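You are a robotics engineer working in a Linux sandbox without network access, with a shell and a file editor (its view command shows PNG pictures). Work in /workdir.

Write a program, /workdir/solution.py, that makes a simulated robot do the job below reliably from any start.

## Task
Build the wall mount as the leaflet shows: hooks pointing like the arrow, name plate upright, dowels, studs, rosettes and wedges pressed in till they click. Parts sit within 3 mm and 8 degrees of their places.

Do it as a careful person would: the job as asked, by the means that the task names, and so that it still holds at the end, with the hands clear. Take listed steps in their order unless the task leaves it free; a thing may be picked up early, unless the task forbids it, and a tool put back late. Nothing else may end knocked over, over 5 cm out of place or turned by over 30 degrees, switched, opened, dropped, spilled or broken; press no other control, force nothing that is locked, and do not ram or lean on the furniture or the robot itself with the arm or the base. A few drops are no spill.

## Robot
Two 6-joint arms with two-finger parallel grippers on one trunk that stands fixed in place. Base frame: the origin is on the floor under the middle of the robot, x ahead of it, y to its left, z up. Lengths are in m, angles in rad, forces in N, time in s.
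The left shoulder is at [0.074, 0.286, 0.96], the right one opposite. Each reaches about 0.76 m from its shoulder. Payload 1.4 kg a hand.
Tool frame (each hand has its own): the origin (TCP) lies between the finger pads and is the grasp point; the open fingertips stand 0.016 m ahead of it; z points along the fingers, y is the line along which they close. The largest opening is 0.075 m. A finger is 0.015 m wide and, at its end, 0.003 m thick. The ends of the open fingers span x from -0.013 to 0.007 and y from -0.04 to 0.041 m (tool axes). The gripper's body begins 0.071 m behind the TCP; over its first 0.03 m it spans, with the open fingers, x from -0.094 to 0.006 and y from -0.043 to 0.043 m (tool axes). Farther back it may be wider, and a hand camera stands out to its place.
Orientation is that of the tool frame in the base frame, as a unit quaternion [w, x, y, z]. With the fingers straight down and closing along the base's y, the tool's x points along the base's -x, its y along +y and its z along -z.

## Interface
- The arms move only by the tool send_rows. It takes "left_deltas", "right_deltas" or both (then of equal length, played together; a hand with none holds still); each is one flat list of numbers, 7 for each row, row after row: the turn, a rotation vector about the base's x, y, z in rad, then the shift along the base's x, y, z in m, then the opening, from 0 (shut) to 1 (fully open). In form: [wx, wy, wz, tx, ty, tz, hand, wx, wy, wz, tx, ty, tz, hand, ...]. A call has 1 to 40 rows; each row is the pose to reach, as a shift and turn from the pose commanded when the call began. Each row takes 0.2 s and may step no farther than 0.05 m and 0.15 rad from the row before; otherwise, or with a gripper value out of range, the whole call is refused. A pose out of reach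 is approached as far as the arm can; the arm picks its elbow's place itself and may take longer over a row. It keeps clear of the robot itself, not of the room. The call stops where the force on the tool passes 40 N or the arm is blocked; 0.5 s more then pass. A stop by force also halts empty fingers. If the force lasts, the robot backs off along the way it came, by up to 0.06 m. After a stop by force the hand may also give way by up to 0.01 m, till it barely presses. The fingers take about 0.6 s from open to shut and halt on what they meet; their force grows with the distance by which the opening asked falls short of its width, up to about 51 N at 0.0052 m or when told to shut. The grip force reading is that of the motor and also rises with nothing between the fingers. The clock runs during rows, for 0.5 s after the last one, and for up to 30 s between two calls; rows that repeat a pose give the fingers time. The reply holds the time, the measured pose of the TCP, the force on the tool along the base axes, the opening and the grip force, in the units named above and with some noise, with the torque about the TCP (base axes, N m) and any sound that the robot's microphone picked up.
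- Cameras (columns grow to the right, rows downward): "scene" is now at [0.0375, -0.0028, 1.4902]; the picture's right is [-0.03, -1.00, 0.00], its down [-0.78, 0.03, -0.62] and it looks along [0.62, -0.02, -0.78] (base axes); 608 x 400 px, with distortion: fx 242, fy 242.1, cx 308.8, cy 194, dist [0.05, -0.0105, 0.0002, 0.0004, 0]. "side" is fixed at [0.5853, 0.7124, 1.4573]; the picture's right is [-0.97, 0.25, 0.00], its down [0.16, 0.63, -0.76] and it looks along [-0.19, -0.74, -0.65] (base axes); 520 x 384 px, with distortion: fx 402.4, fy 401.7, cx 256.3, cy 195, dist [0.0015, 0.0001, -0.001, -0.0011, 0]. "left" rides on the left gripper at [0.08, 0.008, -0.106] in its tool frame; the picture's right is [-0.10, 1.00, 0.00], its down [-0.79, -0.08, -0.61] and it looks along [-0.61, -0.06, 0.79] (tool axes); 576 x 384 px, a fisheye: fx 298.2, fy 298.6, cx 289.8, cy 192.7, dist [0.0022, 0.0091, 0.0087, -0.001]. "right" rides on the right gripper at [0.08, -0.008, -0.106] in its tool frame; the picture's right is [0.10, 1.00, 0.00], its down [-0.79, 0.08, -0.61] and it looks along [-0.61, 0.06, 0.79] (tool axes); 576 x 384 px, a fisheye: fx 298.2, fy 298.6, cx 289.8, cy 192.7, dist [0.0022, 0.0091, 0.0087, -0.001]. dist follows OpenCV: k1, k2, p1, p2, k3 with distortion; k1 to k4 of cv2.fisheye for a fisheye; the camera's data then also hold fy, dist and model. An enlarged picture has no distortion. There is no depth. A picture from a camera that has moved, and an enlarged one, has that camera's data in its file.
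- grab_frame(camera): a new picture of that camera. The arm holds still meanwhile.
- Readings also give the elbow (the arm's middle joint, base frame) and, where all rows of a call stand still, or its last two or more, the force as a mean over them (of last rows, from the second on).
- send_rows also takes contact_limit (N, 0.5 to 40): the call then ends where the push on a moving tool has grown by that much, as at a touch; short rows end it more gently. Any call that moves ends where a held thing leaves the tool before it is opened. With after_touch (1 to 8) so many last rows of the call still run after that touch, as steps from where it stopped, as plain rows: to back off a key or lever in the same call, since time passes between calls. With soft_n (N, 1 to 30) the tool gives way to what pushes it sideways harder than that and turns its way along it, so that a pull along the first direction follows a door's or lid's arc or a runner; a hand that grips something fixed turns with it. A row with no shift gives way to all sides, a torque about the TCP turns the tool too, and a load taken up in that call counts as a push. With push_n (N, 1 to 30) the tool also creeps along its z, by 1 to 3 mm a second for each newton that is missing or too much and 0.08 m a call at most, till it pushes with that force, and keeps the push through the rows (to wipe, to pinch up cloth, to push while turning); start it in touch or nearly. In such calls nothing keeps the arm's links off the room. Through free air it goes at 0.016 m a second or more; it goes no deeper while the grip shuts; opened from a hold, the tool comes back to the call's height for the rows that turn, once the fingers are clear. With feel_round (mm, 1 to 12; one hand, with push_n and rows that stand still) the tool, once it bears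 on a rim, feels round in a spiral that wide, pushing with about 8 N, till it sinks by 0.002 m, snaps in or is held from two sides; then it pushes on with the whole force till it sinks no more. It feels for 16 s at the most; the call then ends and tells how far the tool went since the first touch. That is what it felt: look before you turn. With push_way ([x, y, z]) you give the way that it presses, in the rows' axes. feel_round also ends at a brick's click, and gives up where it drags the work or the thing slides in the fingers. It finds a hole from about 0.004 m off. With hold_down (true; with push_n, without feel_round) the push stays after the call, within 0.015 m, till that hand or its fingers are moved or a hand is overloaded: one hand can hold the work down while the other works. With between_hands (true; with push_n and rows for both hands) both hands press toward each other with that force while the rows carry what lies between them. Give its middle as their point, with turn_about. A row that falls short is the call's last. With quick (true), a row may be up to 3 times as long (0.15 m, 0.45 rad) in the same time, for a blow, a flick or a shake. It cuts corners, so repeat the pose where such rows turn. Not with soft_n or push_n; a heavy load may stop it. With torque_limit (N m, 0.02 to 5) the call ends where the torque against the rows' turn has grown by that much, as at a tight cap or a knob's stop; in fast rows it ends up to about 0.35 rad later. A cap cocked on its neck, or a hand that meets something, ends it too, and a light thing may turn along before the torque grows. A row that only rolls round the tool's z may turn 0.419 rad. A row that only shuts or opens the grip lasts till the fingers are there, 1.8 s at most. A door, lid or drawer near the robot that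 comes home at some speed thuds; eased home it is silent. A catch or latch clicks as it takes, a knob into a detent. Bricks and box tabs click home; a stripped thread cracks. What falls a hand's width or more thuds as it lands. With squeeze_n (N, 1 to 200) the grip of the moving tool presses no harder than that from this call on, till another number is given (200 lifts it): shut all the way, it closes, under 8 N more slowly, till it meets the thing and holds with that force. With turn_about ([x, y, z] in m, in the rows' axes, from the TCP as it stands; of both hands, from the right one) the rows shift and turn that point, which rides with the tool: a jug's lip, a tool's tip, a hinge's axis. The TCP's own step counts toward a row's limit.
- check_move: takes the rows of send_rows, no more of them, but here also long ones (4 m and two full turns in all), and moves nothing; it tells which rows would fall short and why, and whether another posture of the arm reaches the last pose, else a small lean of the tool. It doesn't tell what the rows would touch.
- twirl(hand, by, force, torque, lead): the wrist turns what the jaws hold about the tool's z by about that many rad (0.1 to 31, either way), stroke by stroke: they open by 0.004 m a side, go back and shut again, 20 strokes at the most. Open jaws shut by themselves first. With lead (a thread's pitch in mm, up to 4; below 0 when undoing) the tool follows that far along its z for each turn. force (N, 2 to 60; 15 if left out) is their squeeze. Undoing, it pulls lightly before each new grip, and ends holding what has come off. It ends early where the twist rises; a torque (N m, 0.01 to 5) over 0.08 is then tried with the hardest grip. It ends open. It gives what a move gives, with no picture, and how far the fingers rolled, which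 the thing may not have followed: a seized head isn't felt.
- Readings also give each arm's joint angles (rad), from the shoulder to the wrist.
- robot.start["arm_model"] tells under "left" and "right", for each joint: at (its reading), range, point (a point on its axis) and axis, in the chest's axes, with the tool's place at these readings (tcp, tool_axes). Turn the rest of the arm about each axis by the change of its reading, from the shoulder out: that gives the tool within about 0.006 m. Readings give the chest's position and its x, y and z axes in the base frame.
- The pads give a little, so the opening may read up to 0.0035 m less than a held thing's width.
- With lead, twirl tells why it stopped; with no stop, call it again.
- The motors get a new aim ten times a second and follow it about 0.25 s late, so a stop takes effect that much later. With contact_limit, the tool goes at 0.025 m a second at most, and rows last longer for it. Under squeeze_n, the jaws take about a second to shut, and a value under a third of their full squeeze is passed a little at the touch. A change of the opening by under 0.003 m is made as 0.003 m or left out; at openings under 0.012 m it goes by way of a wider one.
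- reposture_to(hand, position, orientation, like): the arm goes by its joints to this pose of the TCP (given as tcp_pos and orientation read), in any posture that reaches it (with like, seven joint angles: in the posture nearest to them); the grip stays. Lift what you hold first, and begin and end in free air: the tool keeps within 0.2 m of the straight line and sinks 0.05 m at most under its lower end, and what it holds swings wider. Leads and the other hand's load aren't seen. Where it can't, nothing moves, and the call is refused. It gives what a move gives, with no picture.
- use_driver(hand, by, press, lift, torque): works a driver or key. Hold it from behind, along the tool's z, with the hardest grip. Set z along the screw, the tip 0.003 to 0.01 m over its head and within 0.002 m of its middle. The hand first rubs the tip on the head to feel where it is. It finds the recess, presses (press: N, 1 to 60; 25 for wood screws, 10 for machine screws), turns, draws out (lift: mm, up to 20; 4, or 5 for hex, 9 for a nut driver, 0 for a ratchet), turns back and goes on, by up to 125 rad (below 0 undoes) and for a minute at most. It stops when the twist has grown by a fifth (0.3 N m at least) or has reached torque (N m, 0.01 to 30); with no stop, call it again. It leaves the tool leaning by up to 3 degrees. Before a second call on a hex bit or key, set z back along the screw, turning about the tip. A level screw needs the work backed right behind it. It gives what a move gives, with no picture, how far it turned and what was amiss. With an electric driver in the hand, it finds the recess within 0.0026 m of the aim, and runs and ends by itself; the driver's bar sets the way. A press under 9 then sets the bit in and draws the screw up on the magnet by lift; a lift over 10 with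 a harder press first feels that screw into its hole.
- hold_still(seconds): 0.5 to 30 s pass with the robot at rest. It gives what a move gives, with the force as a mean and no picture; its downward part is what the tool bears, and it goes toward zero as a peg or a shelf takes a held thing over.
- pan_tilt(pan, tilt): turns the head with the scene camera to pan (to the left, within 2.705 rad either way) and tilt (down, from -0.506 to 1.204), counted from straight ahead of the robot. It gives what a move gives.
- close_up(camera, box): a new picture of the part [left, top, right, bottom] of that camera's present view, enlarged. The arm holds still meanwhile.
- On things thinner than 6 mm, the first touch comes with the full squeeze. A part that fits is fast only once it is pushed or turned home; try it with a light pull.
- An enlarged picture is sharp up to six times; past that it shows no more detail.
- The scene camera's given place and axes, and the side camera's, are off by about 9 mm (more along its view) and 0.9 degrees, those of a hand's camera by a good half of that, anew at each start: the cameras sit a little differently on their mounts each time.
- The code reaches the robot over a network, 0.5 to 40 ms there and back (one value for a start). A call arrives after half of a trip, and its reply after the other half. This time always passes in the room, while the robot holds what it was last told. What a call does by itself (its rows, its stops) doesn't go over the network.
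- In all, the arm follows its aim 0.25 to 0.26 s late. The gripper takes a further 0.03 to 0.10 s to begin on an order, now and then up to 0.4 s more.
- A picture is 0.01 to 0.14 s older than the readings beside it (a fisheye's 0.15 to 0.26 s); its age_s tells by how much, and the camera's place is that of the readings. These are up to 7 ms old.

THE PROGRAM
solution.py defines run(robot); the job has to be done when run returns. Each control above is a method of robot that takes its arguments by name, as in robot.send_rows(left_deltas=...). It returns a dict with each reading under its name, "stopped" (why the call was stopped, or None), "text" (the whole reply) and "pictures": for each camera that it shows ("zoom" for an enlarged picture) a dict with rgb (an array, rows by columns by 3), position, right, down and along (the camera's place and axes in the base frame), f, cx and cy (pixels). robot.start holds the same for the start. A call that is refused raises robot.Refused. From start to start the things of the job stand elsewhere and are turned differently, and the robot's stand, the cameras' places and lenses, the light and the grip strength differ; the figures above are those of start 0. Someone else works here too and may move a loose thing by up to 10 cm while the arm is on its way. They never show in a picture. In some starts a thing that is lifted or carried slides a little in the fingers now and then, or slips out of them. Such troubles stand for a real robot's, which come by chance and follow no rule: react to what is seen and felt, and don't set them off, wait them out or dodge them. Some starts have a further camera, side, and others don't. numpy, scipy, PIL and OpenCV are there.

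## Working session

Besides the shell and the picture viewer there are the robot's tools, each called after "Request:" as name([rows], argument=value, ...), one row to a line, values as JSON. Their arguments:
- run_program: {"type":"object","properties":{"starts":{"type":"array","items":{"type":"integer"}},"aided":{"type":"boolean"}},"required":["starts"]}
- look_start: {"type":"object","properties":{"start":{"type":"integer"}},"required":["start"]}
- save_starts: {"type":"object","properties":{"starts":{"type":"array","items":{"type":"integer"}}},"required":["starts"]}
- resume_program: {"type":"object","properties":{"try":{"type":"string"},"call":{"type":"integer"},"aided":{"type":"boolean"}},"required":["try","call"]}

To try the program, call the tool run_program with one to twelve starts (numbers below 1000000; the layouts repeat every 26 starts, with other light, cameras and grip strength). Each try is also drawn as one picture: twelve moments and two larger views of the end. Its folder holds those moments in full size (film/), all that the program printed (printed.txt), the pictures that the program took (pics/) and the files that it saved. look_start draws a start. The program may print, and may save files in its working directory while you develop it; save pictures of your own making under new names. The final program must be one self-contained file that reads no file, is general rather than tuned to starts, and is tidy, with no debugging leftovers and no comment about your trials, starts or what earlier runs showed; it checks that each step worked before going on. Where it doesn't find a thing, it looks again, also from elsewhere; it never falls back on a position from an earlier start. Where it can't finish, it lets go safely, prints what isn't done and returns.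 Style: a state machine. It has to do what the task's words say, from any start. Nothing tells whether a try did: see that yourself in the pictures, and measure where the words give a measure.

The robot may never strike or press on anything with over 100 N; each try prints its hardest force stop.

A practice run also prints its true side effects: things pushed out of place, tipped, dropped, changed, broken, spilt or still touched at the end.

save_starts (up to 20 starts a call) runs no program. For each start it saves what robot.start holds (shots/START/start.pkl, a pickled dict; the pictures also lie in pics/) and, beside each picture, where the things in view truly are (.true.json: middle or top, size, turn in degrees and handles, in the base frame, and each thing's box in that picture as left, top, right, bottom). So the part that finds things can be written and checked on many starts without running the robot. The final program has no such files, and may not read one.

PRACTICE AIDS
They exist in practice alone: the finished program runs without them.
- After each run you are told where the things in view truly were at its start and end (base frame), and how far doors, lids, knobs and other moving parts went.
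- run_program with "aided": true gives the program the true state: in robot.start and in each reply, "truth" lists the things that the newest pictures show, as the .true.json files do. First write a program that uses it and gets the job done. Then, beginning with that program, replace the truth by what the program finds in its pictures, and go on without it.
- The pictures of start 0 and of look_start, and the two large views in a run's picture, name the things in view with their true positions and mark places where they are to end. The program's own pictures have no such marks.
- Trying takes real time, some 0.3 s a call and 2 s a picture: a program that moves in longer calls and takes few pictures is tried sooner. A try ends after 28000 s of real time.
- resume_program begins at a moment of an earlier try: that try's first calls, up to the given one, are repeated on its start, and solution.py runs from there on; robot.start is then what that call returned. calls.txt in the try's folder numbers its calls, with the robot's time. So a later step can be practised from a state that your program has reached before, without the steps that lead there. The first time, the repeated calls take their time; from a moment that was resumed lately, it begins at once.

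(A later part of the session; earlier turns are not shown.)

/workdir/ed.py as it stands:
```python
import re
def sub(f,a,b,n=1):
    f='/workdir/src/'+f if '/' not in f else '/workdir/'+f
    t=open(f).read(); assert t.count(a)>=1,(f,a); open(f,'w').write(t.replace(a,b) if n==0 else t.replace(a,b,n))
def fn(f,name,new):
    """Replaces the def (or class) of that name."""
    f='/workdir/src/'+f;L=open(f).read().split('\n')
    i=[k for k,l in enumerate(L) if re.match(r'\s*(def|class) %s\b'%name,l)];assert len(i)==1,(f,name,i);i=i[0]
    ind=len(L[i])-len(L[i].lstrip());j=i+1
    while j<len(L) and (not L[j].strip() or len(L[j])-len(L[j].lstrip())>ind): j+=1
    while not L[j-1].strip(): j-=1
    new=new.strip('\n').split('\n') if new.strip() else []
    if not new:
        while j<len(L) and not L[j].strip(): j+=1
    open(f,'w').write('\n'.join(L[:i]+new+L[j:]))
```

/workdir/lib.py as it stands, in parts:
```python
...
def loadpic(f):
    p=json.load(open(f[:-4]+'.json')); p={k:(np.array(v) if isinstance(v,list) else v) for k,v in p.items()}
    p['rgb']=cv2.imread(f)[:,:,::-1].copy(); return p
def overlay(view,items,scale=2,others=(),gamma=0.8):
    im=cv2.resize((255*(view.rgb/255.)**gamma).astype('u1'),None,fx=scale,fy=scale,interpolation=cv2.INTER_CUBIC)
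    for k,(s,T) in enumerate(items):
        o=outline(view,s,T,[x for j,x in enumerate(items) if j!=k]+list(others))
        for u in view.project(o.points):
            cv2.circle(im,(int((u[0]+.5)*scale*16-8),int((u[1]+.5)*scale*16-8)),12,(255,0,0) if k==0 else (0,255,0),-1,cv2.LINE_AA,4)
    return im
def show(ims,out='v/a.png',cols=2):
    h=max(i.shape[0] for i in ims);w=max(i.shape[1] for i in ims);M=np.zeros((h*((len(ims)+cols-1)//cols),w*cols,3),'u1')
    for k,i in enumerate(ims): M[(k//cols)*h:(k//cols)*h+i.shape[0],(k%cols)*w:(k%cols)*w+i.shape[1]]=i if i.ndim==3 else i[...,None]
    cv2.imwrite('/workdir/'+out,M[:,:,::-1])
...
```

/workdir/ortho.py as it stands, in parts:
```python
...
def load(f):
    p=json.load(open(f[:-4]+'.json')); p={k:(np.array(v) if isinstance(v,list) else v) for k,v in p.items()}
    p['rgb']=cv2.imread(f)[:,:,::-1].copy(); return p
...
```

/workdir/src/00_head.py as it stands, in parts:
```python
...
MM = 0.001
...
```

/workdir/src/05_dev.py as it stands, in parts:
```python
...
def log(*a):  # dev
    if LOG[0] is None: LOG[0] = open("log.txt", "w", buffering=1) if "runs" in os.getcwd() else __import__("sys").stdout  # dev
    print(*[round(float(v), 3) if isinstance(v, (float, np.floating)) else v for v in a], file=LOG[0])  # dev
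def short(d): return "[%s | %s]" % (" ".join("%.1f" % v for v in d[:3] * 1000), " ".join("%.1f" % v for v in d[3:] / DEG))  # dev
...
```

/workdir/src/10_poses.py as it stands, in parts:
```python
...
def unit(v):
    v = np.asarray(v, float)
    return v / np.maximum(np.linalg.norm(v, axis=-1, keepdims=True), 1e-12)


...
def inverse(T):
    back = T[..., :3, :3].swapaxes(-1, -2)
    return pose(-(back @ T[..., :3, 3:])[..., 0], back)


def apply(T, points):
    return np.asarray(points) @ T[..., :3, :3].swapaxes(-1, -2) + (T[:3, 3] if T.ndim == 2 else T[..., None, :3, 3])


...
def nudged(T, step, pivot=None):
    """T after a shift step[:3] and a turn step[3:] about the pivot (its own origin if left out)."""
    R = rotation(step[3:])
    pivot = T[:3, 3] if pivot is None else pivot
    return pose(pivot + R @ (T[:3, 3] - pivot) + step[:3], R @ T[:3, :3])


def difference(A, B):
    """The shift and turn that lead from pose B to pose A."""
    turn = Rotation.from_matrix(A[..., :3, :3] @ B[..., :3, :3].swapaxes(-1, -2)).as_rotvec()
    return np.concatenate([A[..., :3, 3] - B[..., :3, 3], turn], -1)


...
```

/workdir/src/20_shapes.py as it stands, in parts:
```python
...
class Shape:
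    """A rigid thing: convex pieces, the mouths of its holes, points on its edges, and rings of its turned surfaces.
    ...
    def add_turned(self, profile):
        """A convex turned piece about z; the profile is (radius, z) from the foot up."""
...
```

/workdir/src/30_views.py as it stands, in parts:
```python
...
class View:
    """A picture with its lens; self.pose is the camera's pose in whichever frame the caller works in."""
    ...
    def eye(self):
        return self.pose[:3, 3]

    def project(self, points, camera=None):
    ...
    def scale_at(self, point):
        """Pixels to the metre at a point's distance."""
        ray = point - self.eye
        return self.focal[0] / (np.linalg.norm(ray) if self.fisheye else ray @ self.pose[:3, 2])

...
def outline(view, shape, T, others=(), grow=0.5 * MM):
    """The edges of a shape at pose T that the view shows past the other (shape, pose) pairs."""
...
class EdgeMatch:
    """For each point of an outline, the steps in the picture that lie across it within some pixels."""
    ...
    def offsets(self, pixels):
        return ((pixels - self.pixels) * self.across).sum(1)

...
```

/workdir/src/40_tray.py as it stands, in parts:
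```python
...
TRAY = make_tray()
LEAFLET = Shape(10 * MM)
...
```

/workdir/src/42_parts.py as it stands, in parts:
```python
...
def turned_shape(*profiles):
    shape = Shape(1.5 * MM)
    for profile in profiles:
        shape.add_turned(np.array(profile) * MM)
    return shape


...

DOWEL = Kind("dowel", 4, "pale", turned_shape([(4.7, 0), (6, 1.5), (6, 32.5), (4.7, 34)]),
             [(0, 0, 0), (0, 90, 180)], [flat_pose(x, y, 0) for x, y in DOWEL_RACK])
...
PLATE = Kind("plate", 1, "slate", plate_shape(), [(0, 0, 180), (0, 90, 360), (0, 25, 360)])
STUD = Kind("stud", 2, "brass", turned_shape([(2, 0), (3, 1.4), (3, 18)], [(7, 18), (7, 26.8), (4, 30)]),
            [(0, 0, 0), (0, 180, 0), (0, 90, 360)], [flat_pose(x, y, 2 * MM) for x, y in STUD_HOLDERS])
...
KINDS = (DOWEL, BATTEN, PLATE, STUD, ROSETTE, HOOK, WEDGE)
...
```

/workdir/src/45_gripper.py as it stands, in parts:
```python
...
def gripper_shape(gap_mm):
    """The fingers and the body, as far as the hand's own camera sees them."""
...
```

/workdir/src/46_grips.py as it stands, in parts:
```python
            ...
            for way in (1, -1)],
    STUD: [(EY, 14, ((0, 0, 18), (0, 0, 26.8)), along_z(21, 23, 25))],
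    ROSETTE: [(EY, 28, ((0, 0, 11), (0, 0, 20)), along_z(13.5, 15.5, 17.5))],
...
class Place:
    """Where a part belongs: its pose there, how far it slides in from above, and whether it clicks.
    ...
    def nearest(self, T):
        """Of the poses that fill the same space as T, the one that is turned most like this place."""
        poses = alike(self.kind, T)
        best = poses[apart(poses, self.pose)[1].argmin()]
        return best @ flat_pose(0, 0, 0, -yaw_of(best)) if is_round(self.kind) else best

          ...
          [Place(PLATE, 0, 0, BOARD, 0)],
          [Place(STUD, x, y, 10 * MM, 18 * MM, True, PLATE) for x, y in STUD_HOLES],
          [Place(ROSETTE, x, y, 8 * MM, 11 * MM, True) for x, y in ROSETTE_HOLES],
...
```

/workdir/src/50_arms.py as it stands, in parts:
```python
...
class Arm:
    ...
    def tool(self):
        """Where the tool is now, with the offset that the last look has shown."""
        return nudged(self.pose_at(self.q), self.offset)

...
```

View /workdir/v/a.png

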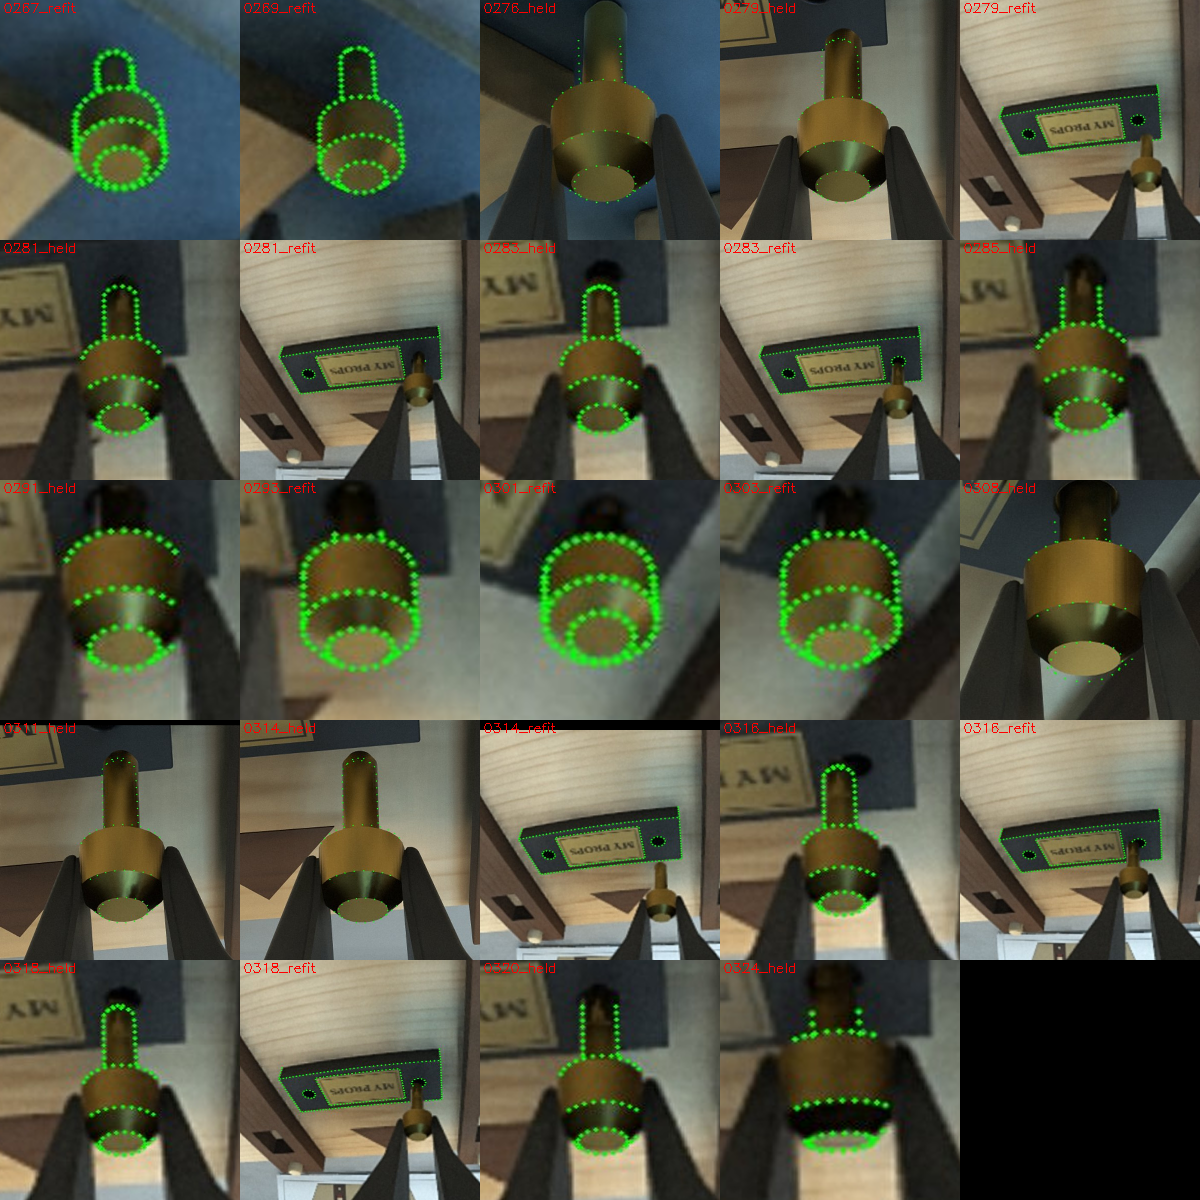

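```bash
cd /workdir; cat >> lib.py <<'EOF'
def shape_named(n):
    return gripper_shape(n) if isinstance(n,int) else TRAY if n=='tray' else LEAFLET if n=='leaflet' else next(k for k in KINDS if k.name==n).shape
def fits(run,tag=None,kind=None):
    L=[]
    with open(f'/workdir/runs/{run}/fits.pkl','rb') as f:
        while True:
            try: d=pickle.load(f)
            except EOFError: break
            if tag in (None,d['tag']) and kind in (None,d['items'][0][0]): L.append(SimpleNamespace(run=run,name=d['items'][0][0],T=d['items'][0][1],**d))
    return L
def opened(d):
    f=glob.glob(f'/workdir/runs/{d.run}/pics/{d.shot+1:03d}_*.png')+glob.glob(f'/workdir/runs/{d.run}/pics/{d.shot+1:04d}_*.png')
    d.view=View(loadpic(f[0]));d.view.pose=d.pose;d.shape=shape_named(d.name);d.hid=[(shape_named(n),T) for n,T in d.others];d.tool=d.others[0][1];d.file=f[0]
    return d
EOF
ls runs/012_start15/pics | sed -n '300,312p'; cat > exp/s1.py <<'EOF'
from lib import *
F={d.call:d for d in fits('012_start15',kind='stud')}
a,b=F[269],opened(F[276]);print(b.file,b.view.size,b.view.focal)
print(a.T[:3,3]*1000,b.T[:3,3]*1000, (inverse(b.tool)@a.T)[:3,3]*1000,(inverse(b.tool)@b.T)[:3,3]*1000)
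T=a.T.copy();loc=inverse(b.tool)@T;loc[1,3]=0;T=b.tool@loc
ims=[overlay(b.view,[(b.shape,U)],1.5,b.hid[:1],.6) for U in (T,b.T)]
show(ims)
EOF
./py exp/s1.py
```

```text
289_right.png
291_right.json
291_right.png
293_zoom.json
293_zoom.png
294_zoom.json
294_zoom.png
295_zoom.json
295_zoom.png
296_zoom.json
296_zoom.png
297_scene.json
297_scene.pngTraceback (most recent call last):
  File "/workdir/exp/s1.py", line 3, in <module>
    a,b=F[269],opened(F[276]);print(b.file,b.view.size,b.view.focal)
               ~~~~~~^^^^^^^^
  File "/workdir/lib.py", line 40, in opened
    d.view=View(loadpic(f[0]));d.view.pose=d.pose;d.shape=shape_named(d.name);d.hid=[(shape_named(n),T) for n,T in d.others];d.tool=d.others[0][1];d.file=f[0]
                        ~^^^
IndexError: list index out of range
```

View /workdir/v/a.png

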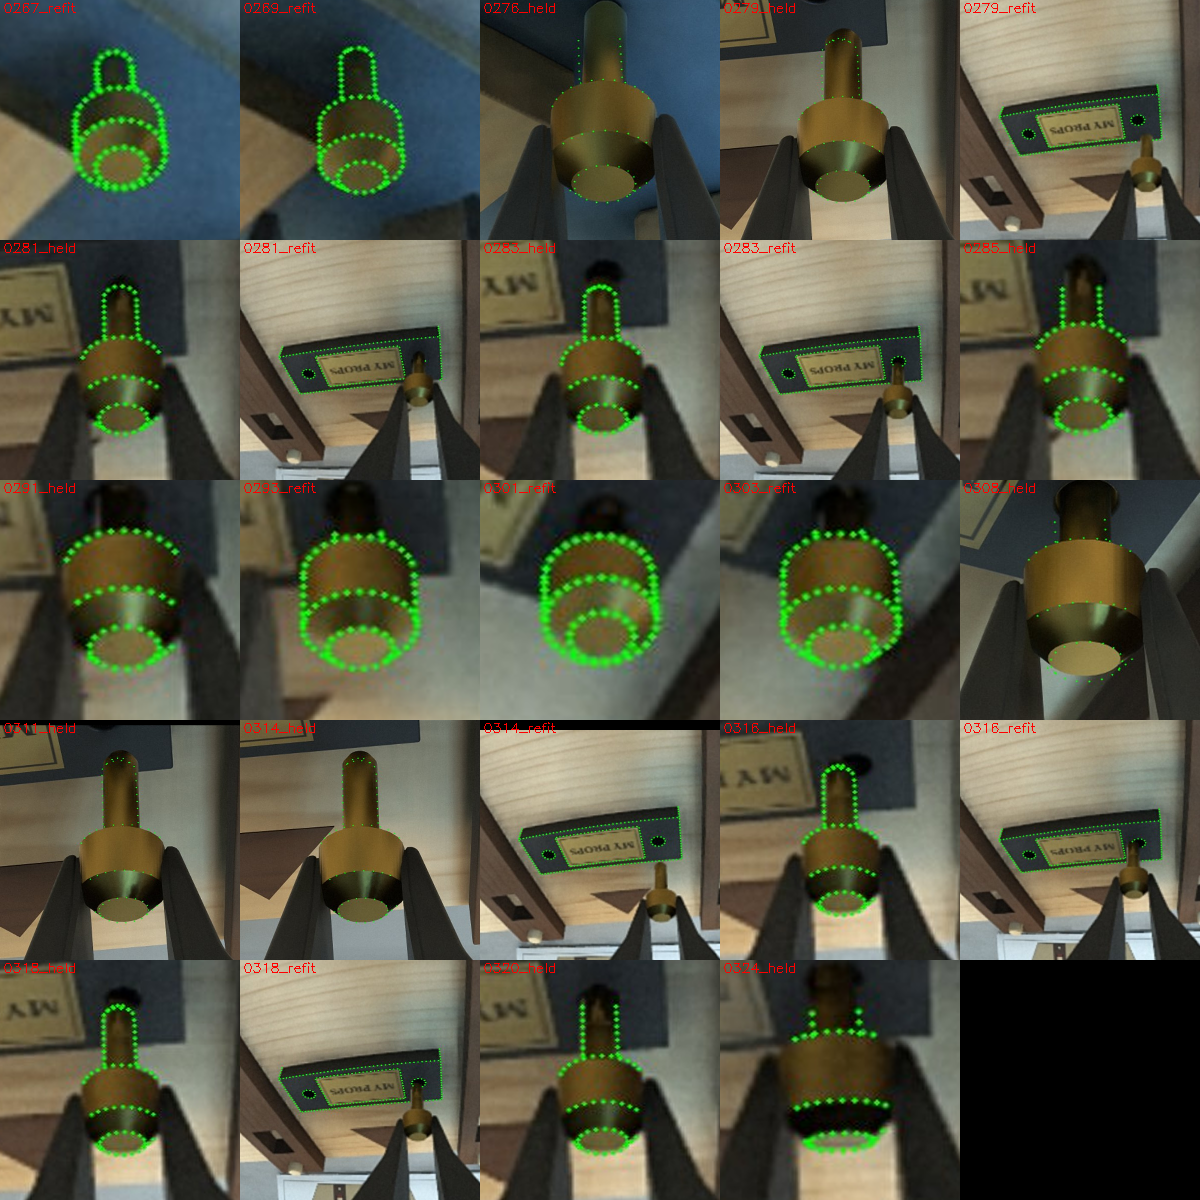

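```bash
cd /workdir; ls runs/012_start15/pics | grep png | sed -n '1,14p' | tr '\n' ' '; echo; ls runs/012_start15/pics | grep png | tail -3; sed -n '1,12p;270,280p' runs/012_start15/calls.txt | cut -c1-150; grep -n "^  #" runs/012_start15/log.txt | sed -n '1,12p' | cut -c1-80; tail -2 runs/012_start15/calls.txt | cut -c1-100; cat runs/012_start15/pics/293_zoom.json
```

```text
000_left.png 000_right.png 000_scene.png 000_side.png 005_scene.png 006_zoom.png 007_zoom.png 008_zoom.png 009_zoom.png 010_zoom.png 011_zoom.png 012_scene.png 015_left.png 017_zoom.png 
463_right.png
465_right.png
467_right.png
1 3.2 s send_rows
2 5.8 s send_rows
3 6.8 s pan_tilt
4 6.8 s grab_frame
5 8.1 s close_up
6 8.1 s close_up
7 8.8 s close_up
8 8.8 s close_up
9 8.8 s close_up
10 8.8 s close_up
11 8.9 s grab_frame
12 19.6 s send_rows
270 403.3 s send_rows
271 403.3 s grab_frame
272 406.1 s send_rows
273 406.1 s grab_frame
274 407.4 s send_rows
275 407.4 s grab_frame
276 407.4 s close_up
277 411.6 s send_rows
278 411.6 s grab_frame
279 411.7 s close_up
280 414.6 s send_rows
2:  #1 t3 left 13  at [ 197.7  466.9 1026.5] F [0.4, 0.4, 0.7] gap 74.9/0
4:  #2 t6 right 10  at [ 198.6 -469.6 1024.8] F [0.3, -0.8, 0.9] gap 74.9/0
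6:  #4 grab_frame scene
7:  #5 close_up scene
8:  #6 close_up scene
11:  #7 close_up scene
12:  #8 close_up scene
13:  #9 close_up scene
14:  #10 close_up scene
15:  #11 grab_frame scene
56:  #12 t20 left 21  at [-101.2  100.5  167.7] F [0.3, -0.8, 0.2] gap 74.9/0
58:  #13 grab_frame left
427 667.1 s grab_frame
428 670.9 s send_rows
{"position": [0.0306, 0.0, 1.482], "right": [0.0, -1.0, 0.0], "down": [-0.8415, 0.0, -0.5402], "along": [0.5402, 0.0, -0.8415], "f": 874.5, "cx": -121.7, "cy": 152.5, "age_s": 0.03}
```

```bash
cd /workdir; python3 - <<'EOF'
import sys; sys.path.insert(0,'/workdir')
from ed import *
sub('lib.py',"""    f=glob.glob(f'/workdir/runs/{d.run}/pics/{d.shot+1:03d}_*.png')+glob.glob(f'/workdir/runs/{d.run}/pics/{d.shot+1:04d}_*.png')
""","""    f=[picfiles(d.run)[d.shot]]
""")
open('lib.py','a').write('''@functools.lru_cache(None)
def picfiles(run):
    calls=[int(l.split()[0][1:]) for l in open(f'/workdir/runs/{run}/log.txt') if l.startswith('  #') and l.split()[1] in ('grab_frame','close_up')]
    fs=sorted((f for f in glob.glob(f'/workdir/runs/{run}/pics/*.png') if '/000_' not in f),key=lambda f:int(f.split('/')[-1].split('_')[0]))
    assert len(fs)==len(calls),(len(fs),len(calls))
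    return dict(zip(calls,fs))
''')
EOF
./py exp/s1.py
```

```text
Traceback (most recent call last):
  File "<stdin>", line 3, in <module>
  File "/workdir/ed.py", line 4, in sub
    t=open(f).read(); assert t.count(a)>=1,(f,a); open(f,'w').write(t.replace(a,b) if n==0 else t.replace(a,b,n))
      ~~~~^^^
FileNotFoundError: [Errno 2] No such file or directory: '/workdir/src/lib.py'
Traceback (most recent call last):
  File "/workdir/exp/s1.py", line 3, in <module>
    a,b=F[269],opened(F[276]);print(b.file,b.view.size,b.view.focal)
               ~~~~~~^^^^^^^^
  File "/workdir/lib.py", line 40, in opened
    d.view=View(loadpic(f[0]));d.view.pose=d.pose;d.shape=shape_named(d.name);d.hid=[(shape_named(n),T) for n,T in d.others];d.tool=d.others[0][1];d.file=f[0]
                        ~^^^
IndexError: list index out of range
```

```bash
cd /workdir; cat ed.py; python3 - <<'EOF'
import sys; sys.path.insert(0,'/workdir')
from ed import *
sub('../lib.py',"""    f=glob.glob(f'/workdir/runs/{d.run}/pics/{d.shot+1:03d}_*.png')+glob.glob(f'/workdir/runs/{d.run}/pics/{d.shot+1:04d}_*.png')
""","""    f=[picfiles(d.run)[d.shot]]
""")
open('lib.py','a').write('''@functools.lru_cache(None)
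def picfiles(run):
    calls=[int(l.split()[0][1:]) for l in open(f'/workdir/runs/{run}/log.txt') if l.startswith('  #') and l.split()[1] in ('grab_frame','close_up')]
    fs=sorted((f for f in glob.glob(f'/workdir/runs/{run}/pics/*.png') if '/000_' not in f),key=lambda f:int(f.split('/')[-1].split('_')[0]))
    assert len(fs)==len(calls),(len(fs),len(calls))
    return dict(zip(calls,fs))
''')
EOF
./py exp/s1.py
```

```text
import re
def sub(f,a,b,n=1):
    f='/workdir/src/'+f if '/' not in f else '/workdir/'+f
    t=open(f).read(); assert t.count(a)>=1,(f,a); open(f,'w').write(t.replace(a,b) if n==0 else t.replace(a,b,n))
def fn(f,name,new):
    """Replaces the def (or class) of that name."""
    f='/workdir/src/'+f;L=open(f).read().split('\n')
    i=[k for k,l in enumerate(L) if re.match(r'\s*(def|class) %s\b'%name,l)];assert len(i)==1,(f,name,i);i=i[0]
    ind=len(L[i])-len(L[i].lstrip());j=i+1
    while j<len(L) and (not L[j].strip() or len(L[j])-len(L[j].lstrip())>ind): j+=1
    while not L[j-1].strip(): j-=1
    new=new.strip('\n').split('\n') if new.strip() else []
    if not new:
        while j<len(L) and not L[j].strip(): j+=1
    open(f,'w').write('\n'.join(L[:i]+new+L[j:]))Traceback (most recent call last):
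  File "<stdin>", line 3, in <module>
  File "/workdir/ed.py", line 4, in sub
    t=open(f).read(); assert t.count(a)>=1,(f,a); open(f,'w').write(t.replace(a,b) if n==0 else t.replace(a,b,n))
      ~~~~^^^
FileNotFoundError: [Errno 2] No such file or directory: '/workdir/../lib.py'
Traceback (most recent call last):
  File "/workdir/exp/s1.py", line 3, in <module>
    a,b=F[269],opened(F[276]);print(b.file,b.view.size,b.view.focal)
               ~~~~~~^^^^^^^^
  File "/workdir/lib.py", line 40, in opened
    d.view=View(loadpic(f[0]));d.view.pose=d.pose;d.shape=shape_named(d.name);d.hid=[(shape_named(n),T) for n,T in d.others];d.tool=d.others[0][1];d.file=f[0]
                        ~^^^
IndexError: list index out of range
```

```bash
cd /workdir; python3 - <<'EOF'
import sys; sys.path.insert(0,'/workdir')
from ed import *
sub('./lib.py',"""    f=glob.glob(f'/workdir/runs/{d.run}/pics/{d.shot+1:03d}_*.png')+glob.glob(f'/workdir/runs/{d.run}/pics/{d.shot+1:04d}_*.png')
""","""    f=[picfiles(d.run)[d.shot]]
""")
open('lib.py','a').write('''@functools.lru_cache(None)
def picfiles(run):
    calls=[int(l.split()[0][1:]) for l in open(f'/workdir/runs/{run}/log.txt') if l.startswith('  #') and l.split()[1] in ('grab_frame','close_up')]
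    fs=sorted((f for f in glob.glob(f'/workdir/runs/{run}/pics/*.png') if '/000_' not in f),key=lambda f:int(f.split('/')[-1].split('_')[0]))
    assert len(fs)==len(calls),(len(fs),len(calls))
    return dict(zip(calls,fs))
''')
EOF
./py exp/s1.py
```

```text
/workdir/runs/012_start15/pics/308_zoom.png [576 576] [2043.2 2043.2]
[-188.9175  169.1076   -0.0772] [-184.689   170.7251   -1.7566] [12.2988  1.6037 35.5188] [ 8.9606 -0.2381 38.482 ]
```

View /workdir/v/a.png

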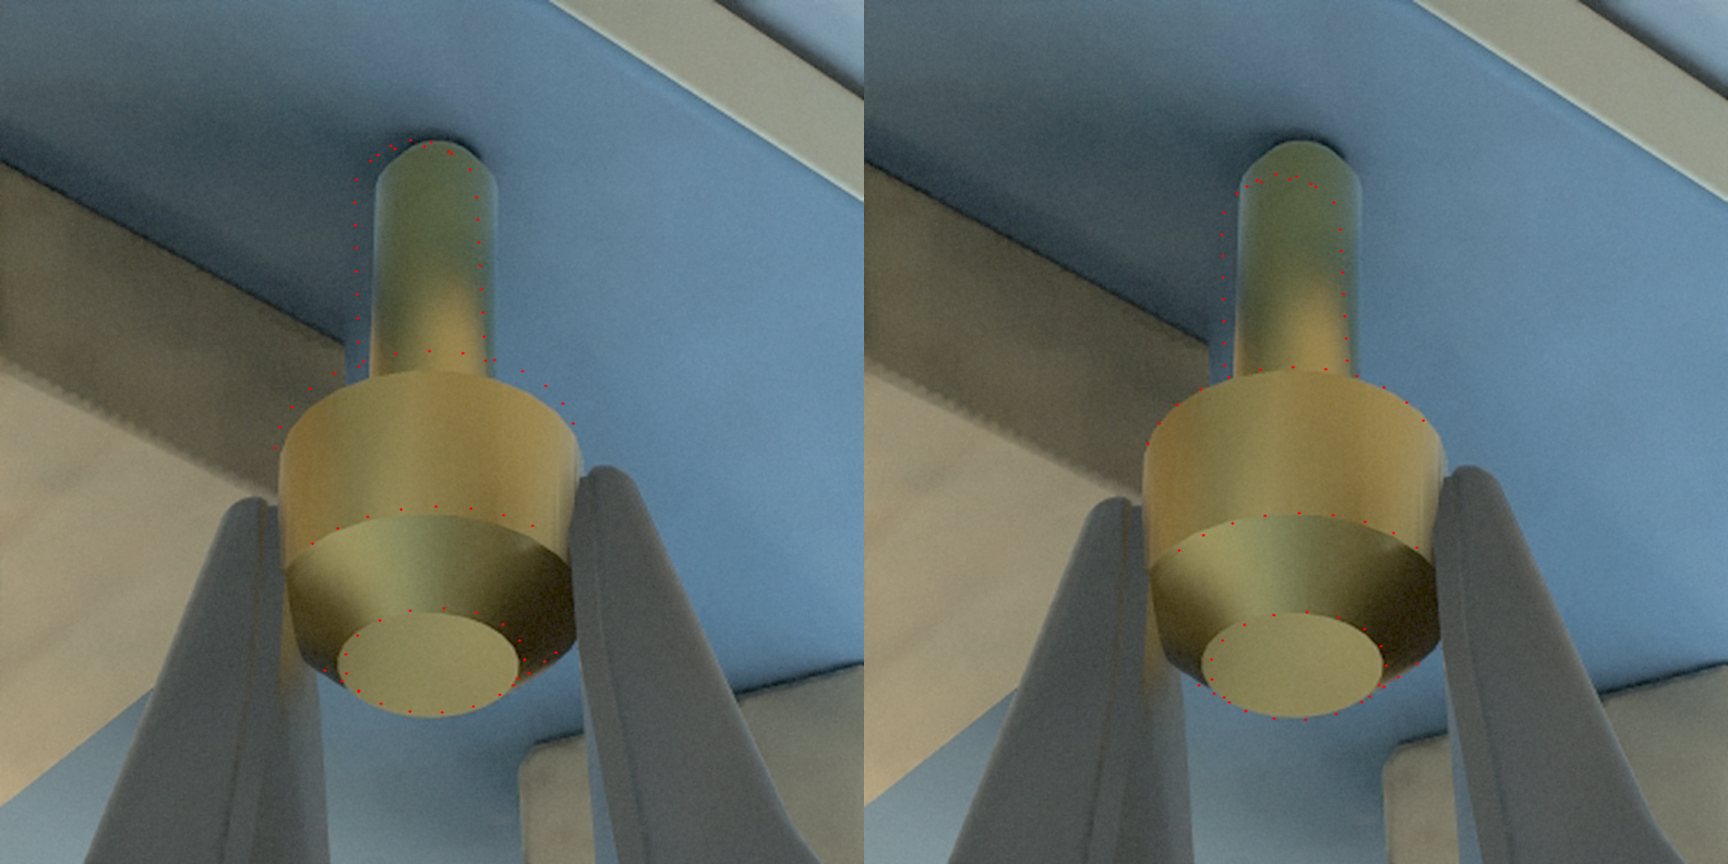

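```bash
cd /workdir; cat > exp/shapefit.py <<'EOF'
from lib import *
def mapped(shape0,shape1,pts,knots0,knots1): pass
def turned_fit(ds,profile,free,depth_sd=.4):
    """profile: list of lists of (r,z); free: list of (piece,index,coord) groups"""
    def build(p):
        P=[np.array(q,float) for q in profile]
        for v,g in zip(p,free):
            for a,i,c in g: P[a][i,c]+=v
        return P
    p=np.zeros(len(free));Ts=[d.T0 for d in ds]
    for it,reach in enumerate((1.5,1,.6,.4,.3,.3)):
        P=build(p);shape=turned_shape(*P);shape.spacing=.5*MM
        sh=Shape(.5*MM)
        for q in P: sh.add_turned(q*MM)
        rows=[];rhs=[];n=len(ds)*6+len(free)
        for k,d in enumerate(ds):
            line=outline(d.view,sh,Ts[k],d.hid);m=EdgeMatch(d.view,line,reach*MM*d.view.scale_at(Ts[k][:3,3]))
            aim,w=m.nearest(np.zeros(len(m.pixels)),.6)
            loc=apply(inverse(Ts[k]),line.points);r=np.hypot(loc[:,0],loc[:,1]);rz=np.c_[r,loc[:,2]]/MM
            # which profile segment each point is on
            segs=[(a,i) for a,q in enumerate(P) for i in range(len(q)-1)]
            D=[];S=[]
            for a,i in segs:
                u,v=P[a][i],P[a][i+1];s=np.clip((rz-u)@(v-u)/((v-u)@(v-u)),0,1);S.append(s);D.append(np.linalg.norm(u+s[:,None]*(v-u)-rz,axis=1))
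            j=np.argmin(D,0);s=np.array(S)[j,np.arange(len(j))]
            J=np.zeros((len(j),n))
            for c in range(6):
                e=np.zeros(6);e[c]=1e-5;J[:,k*6+c]=m.offsets(d.view.project(apply(nudged(Ts[k],e,apply(Ts[k],sh.middle)),loc)))/1e-5
            for f,g in enumerate(free):
                e=np.zeros(len(free));e[f]=.01;Q=build(p+e)
                dz=np.array([(1-s[t])*(Q[segs[j[t]][0]][segs[j[t]][1]]-P[segs[j[t]][0]][segs[j[t]][1]])+s[t]*(Q[segs[j[t]][0]][segs[j[t]][1]+1]-P[segs[j[t]][0]][segs[j[t]][1]+1]) for t in range(len(j))])*MM
                l2=loc+np.c_[loc[:,:2]/r[:,None]*dz[:,:1],dz[:,1]]
                J[:,len(ds)*6+f]=m.offsets(d.view.project(apply(Ts[k],l2)))/.01
            sw=np.sqrt(w)/1.5;rows.append(J*sw[:,None]);rhs.append(aim*sw)
            ray=unit(apply(Ts[k],sh.middle)-d.view.eye);R=np.zeros((7,n));R[0,k*6:k*6+3]=ray/(d.sd*MM);R[1:,k*6:k*6+6]=np.diag([100]*3+[5]*3)
            rows.append(R);rhs.append(np.r_[-(apply(Ts[k],sh.middle)-apply(d.T0,sh.middle))@ray/(d.sd*MM),np.zeros(6)])
            d.w=w.mean();d.rms=np.sqrt((w*aim**2).sum()/w.sum())
        R=np.zeros((len(free),n));R[:,len(ds)*6:]=np.eye(len(free))*.5;rows.append(R);rhs.append(-p*.5)
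        A=np.vstack(rows);x=np.linalg.lstsq(A,np.concatenate(rhs),rcond=None)[0]
        Ts=[nudged(T,x[k*6:k*6+6],apply(T,sh.middle)) for k,T in enumerate(Ts)];p=p+x[len(ds)*6:]
    print([q.round(2).tolist() for q in build(p)],np.sqrt(np.diag(np.linalg.inv(A.T@A)))[len(ds)*6:].round(2))
    for d,T in zip(ds,Ts):
        d.T1=T;ray=unit(apply(T,sh.middle)-d.view.eye);print(d.run,d.call,d.sd,'depth %.2f'%((apply(T,sh.middle)-apply(d.T0,sh.middle))@ray*1000),short(difference(T,d.T0)),'%.2f %.2f'%(d.w,d.rms))
    return sh
def after_grasps(runs,kind):
    ds=[]
    for run in runs:
        F=fits(run,kind=kind)
        for a,b in zip(F,F[1:]):
            if a.tag=='refit' and b.tag=='held' and b.call-a.call<12 and abs(a.T[2,3])<.003 and 'zoom' in picfiles(run)[b.shot]:
                opened(b);loc=inverse(b.tool)@a.T;loc[1,3]-=apply(loc,b.shape.middle)[1];b.T0=b.tool@loc;b.sd=.4;ds.append(b)
    return ds
RUNS=['012_start15','012_start19','012_start11']
if __name__=='__main__':
    ds=after_grasps(RUNS,'stud')
    for run in RUNS:
        for d in fits(run,'held','stud'):
            if 'zoom' in picfiles(run)[d.shot] and d.T[2,3]>.035 and abs(d.T[2,2])>.99: opened(d);d.T0=d.T;d.sd=10;ds.append(d)
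    turned_fit(ds,[[(2,0),(3,1.2),(3,19)],[(7,19),(7,27),(4,30)]],[[(0,0,0)],[(0,1,1)],[(0,1,0),(0,2,0)],[(0,2,1),(1,0,1)],[(1,0,0),(1,1,0)],[(1,1,1)],[(1,2,0)],[(1,2,1)]])
    ds=after_grasps(RUNS,'dowel')
    turned_fit(ds,[[(4.7,0),(6,1.5),(6,32.5),(4.7,34)]],[[(0,0,0),(0,3,0)],[(0,1,1)],[(0,1,0),(0,2,0)],[(0,2,1)],[(0,3,1)]])
EOF
./py exp/shapefit.py
```

```text
[[[2.05, 0.0], [3.0, 1.27], [3.0, 18.87]], [[7.0, 18.87], [7.0, 26.93], [3.99, 29.98]]] [0.1  0.1  0.01 0.1  0.01 0.1  0.01 0.1 ]
012_start15 276 0.4 depth -0.01 [-0.5 0.8 0.2 | 1.9 1.7 -0.0] 0.79 0.51
012_start15 351 0.4 depth -0.93 [0.3 -0.9 0.9 | -2.1 -1.2 -0.1] 0.81 0.41
012_start19 275 0.4 depth -0.01 [-0.6 0.6 0.1 | 1.4 1.5 -0.0] 0.76 0.45
012_start19 748 0.4 depth 0.36 [0.6 0.6 -0.3 | 1.7 -0.9 0.0] 0.65 0.79
012_start19 811 0.4 depth 0.82 [0.3 0.7 -0.6 | 0.6 -0.0 0.0] 0.75 0.48
012_start19 860 0.4 depth -0.07 [0.0 0.1 0.1 | 0.2 -0.4 -0.0] 0.75 0.33
012_start15 279 10 depth -3.54 [-3.4 0.9 2.0 | 1.8 1.6 0.0] 0.67 0.83
012_start15 311 10 depth -3.78 [-3.7 0.6 1.9 | 1.4 1.5 -0.1] 0.83 0.45
012_start15 314 10 depth -3.86 [-3.8 0.4 1.8 | 0.6 1.3 -0.0] 0.83 0.45
012_start15 354 10 depth -1.29 [1.0 0.2 1.2 | 0.9 -1.4 -0.0] 0.86 0.38
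012_start15 363 10 depth -1.29 [0.8 -0.0 1.2 | 0.3 -1.0 0.0] 0.85 0.36
012_start19 278 10 depth -2.39 [-2.0 1.5 1.3 | 1.0 1.1 0.0] 0.57 0.88
012_start19 281 10 depth -2.88 [-2.8 1.1 1.5 | 0.8 1.6 -0.0] 0.63 0.80
012_start19 316 10 depth -0.29 [0.0 0.6 -0.0 | 0.9 -0.0 0.0] 0.30 1.19
012_start19 419 10 depth -1.49 [-0.9 0.6 0.9 | -0.2 -0.3 -0.0] 0.72 0.47
012_start19 508 10 depth -1.08 [-0.6 0.4 0.7 | -0.4 -0.5 0.0] 0.67 0.70
012_start19 595 10 depth -0.66 [-0.0 -0.4 0.4 | 0.6 -0.3 0.0] 0.76 0.49
012_start19 610 10 depth -2.54 [-0.5 -2.7 1.0 | -1.5 0.3 -0.0] 0.73 0.51
012_start19 619 10 depth -2.54 [-0.5 -2.7 1.0 | -1.4 0.2 -0.0] 0.74 0.50
012_start19 628 10 depth -2.40 [-0.6 -2.5 0.9 | -1.3 0.3 -0.0] 0.71 0.57
012_start19 639 10 depth -3.26 [-0.6 -3.0 1.4 | -0.5 0.1 0.0] 0.75 0.49
012_start19 691 10 depth -3.54 [0.2 -3.4 1.5 | -0.7 0.1 -0.0] 0.85 0.37
012_start19 751 10 depth -0.08 [0.1 0.3 0.0 | 0.7 -0.6 0.0] 0.68 0.63
012_start19 758 10 depth 0.12 [0.2 0.0 -0.0 | 0.2 -0.2 0.0] 0.86 0.40
012_start19 761 10 depth 0.32 [0.3 -0.1 -0.2 | -0.1 -0.1 0.0] 0.71 0.61
012_start19 772 10 depth -2.76 [1.9 2.9 1.4 | 3.0 -1.7 -0.0] 0.75 0.49
012_start19 814 10 depth 1.12 [0.7 -0.7 -0.6 | -0.2 -0.3 0.0] 0.73 0.51
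012_start19 819 10 depth -3.29 [2.1 3.3 1.7 | 3.1 -1.7 -0.0] 0.74 0.52
012_start19 863 10 depth -0.57 [-0.0 -0.5 0.4 | -0.5 -0.0 0.0] 0.79 0.40
012_start19 876 10 depth -1.70 [-0.2 -1.4 1.4 | -1.5 0.1 -0.0] 0.76 0.42
012_start19 885 10 depth -1.79 [-0.3 -1.5 1.5 | -1.5 0.4 -0.0] 0.79 0.38
012_start19 898 10 depth -1.79 [-0.4 -1.5 1.5 | -1.5 0.7 -0.0] 0.78 0.39
012_start19 909 10 depth -1.79 [-0.5 -1.5 1.5 | -1.6 0.8 0.0] 0.78 0.39
[[[4.78, 0.0], [6.0, 1.37], [6.0, 32.69], [4.78, 34.45]]] [0.02 0.07 0.01 0.09 0.08]
012_start15 57 0.4 depth -0.68 [0.1 0.5 0.4 | -0.1 0.3 0.0] 0.53 0.82
012_start15 91 0.4 depth -0.63 [0.5 0.1 0.7 | -0.4 -1.2 0.0] 0.57 0.66
012_start15 160 0.4 depth -0.16 [-0.1 0.0 0.1 | -0.2 -0.2 0.0] 0.63 0.58
012_start19 57 0.4 depth -0.10 [0.0 0.1 0.0 | -0.1 -0.0 -0.0] 0.69 0.42
012_start19 89 0.4 depth 0.02 [0.1 -0.0 0.2 | 0.3 -0.1 0.0] 0.49 0.33
012_start19 121 0.4 depth -0.21 [0.1 0.2 0.3 | 0.3 -0.4 -0.0] 0.69 0.55
012_start11 55 0.4 depth 0.33 [0.9 -0.1 0.1 | -0.4 -1.6 -0.0] 0.59 0.66
012_start11 92 0.4 depth 0.13 [0.3 0.2 0.0 | 0.3 -0.3 0.0] 0.59 0.45
012_start11 128 0.4 depth 0.68 [0.5 -1.2 -0.3 | -2.2 -0.6 0.0] 0.56 0.51
012_start11 239 0.4 depth 0.72 [1.2 0.0 -0.2 | -0.1 -1.6 -0.0] 0.57 0.60
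012_start11 304 0.4 depth -0.09 [0.2 -0.1 0.2 | -0.3 -0.9 0.0] 0.51 0.54
```

```bash
cd /workdir; python3 - <<'EOF'
import sys; sys.path.insert(0,'/workdir')
from ed import *
sub('42_parts.py',"[(2, 0), (3, 1.4), (3, 18)], [(7, 18), (7, 26.8), (4, 30)]","[(2, 0), (3, 1.25), (3, 19)], [(7, 19), (7, 27), (4, 30)]")
sub('42_parts.py',"[(4.7, 0), (6, 1.5), (6, 32.5), (4.7, 34)]","[(4.8, 0), (6, 1.4), (6, 32.6), (4.8, 34)]")
sub('46_grips.py',"((0, 0, 18), (0, 0, 26.8))","((0, 0, 19), (0, 0, 27))")
sub('46_grips.py',"Place(STUD, x, y, 10 * MM, 18 * MM,","Place(STUD, x, y, 9 * MM, 19 * MM,")
EOF
cat > exp/s2.py <<'EOF'
from lib import *
ims=[]
for run,calls in (('012_start11',None),('012_start15',None),('012_start19',None)):
    F=[d for d in fits(run,'held','dowel') if 'zoom' in picfiles(run)[d.shot]][:4]
    for d in F:
        opened(d);ims.append(cv2.resize(overlay(d.view,[(d.shape,d.T)],1,d.hid,.8),(440,440),interpolation=cv2.INTER_AREA) )
show(ims,cols=4)
EOF
./py exp/s2.py
```

```text
(no output)
```

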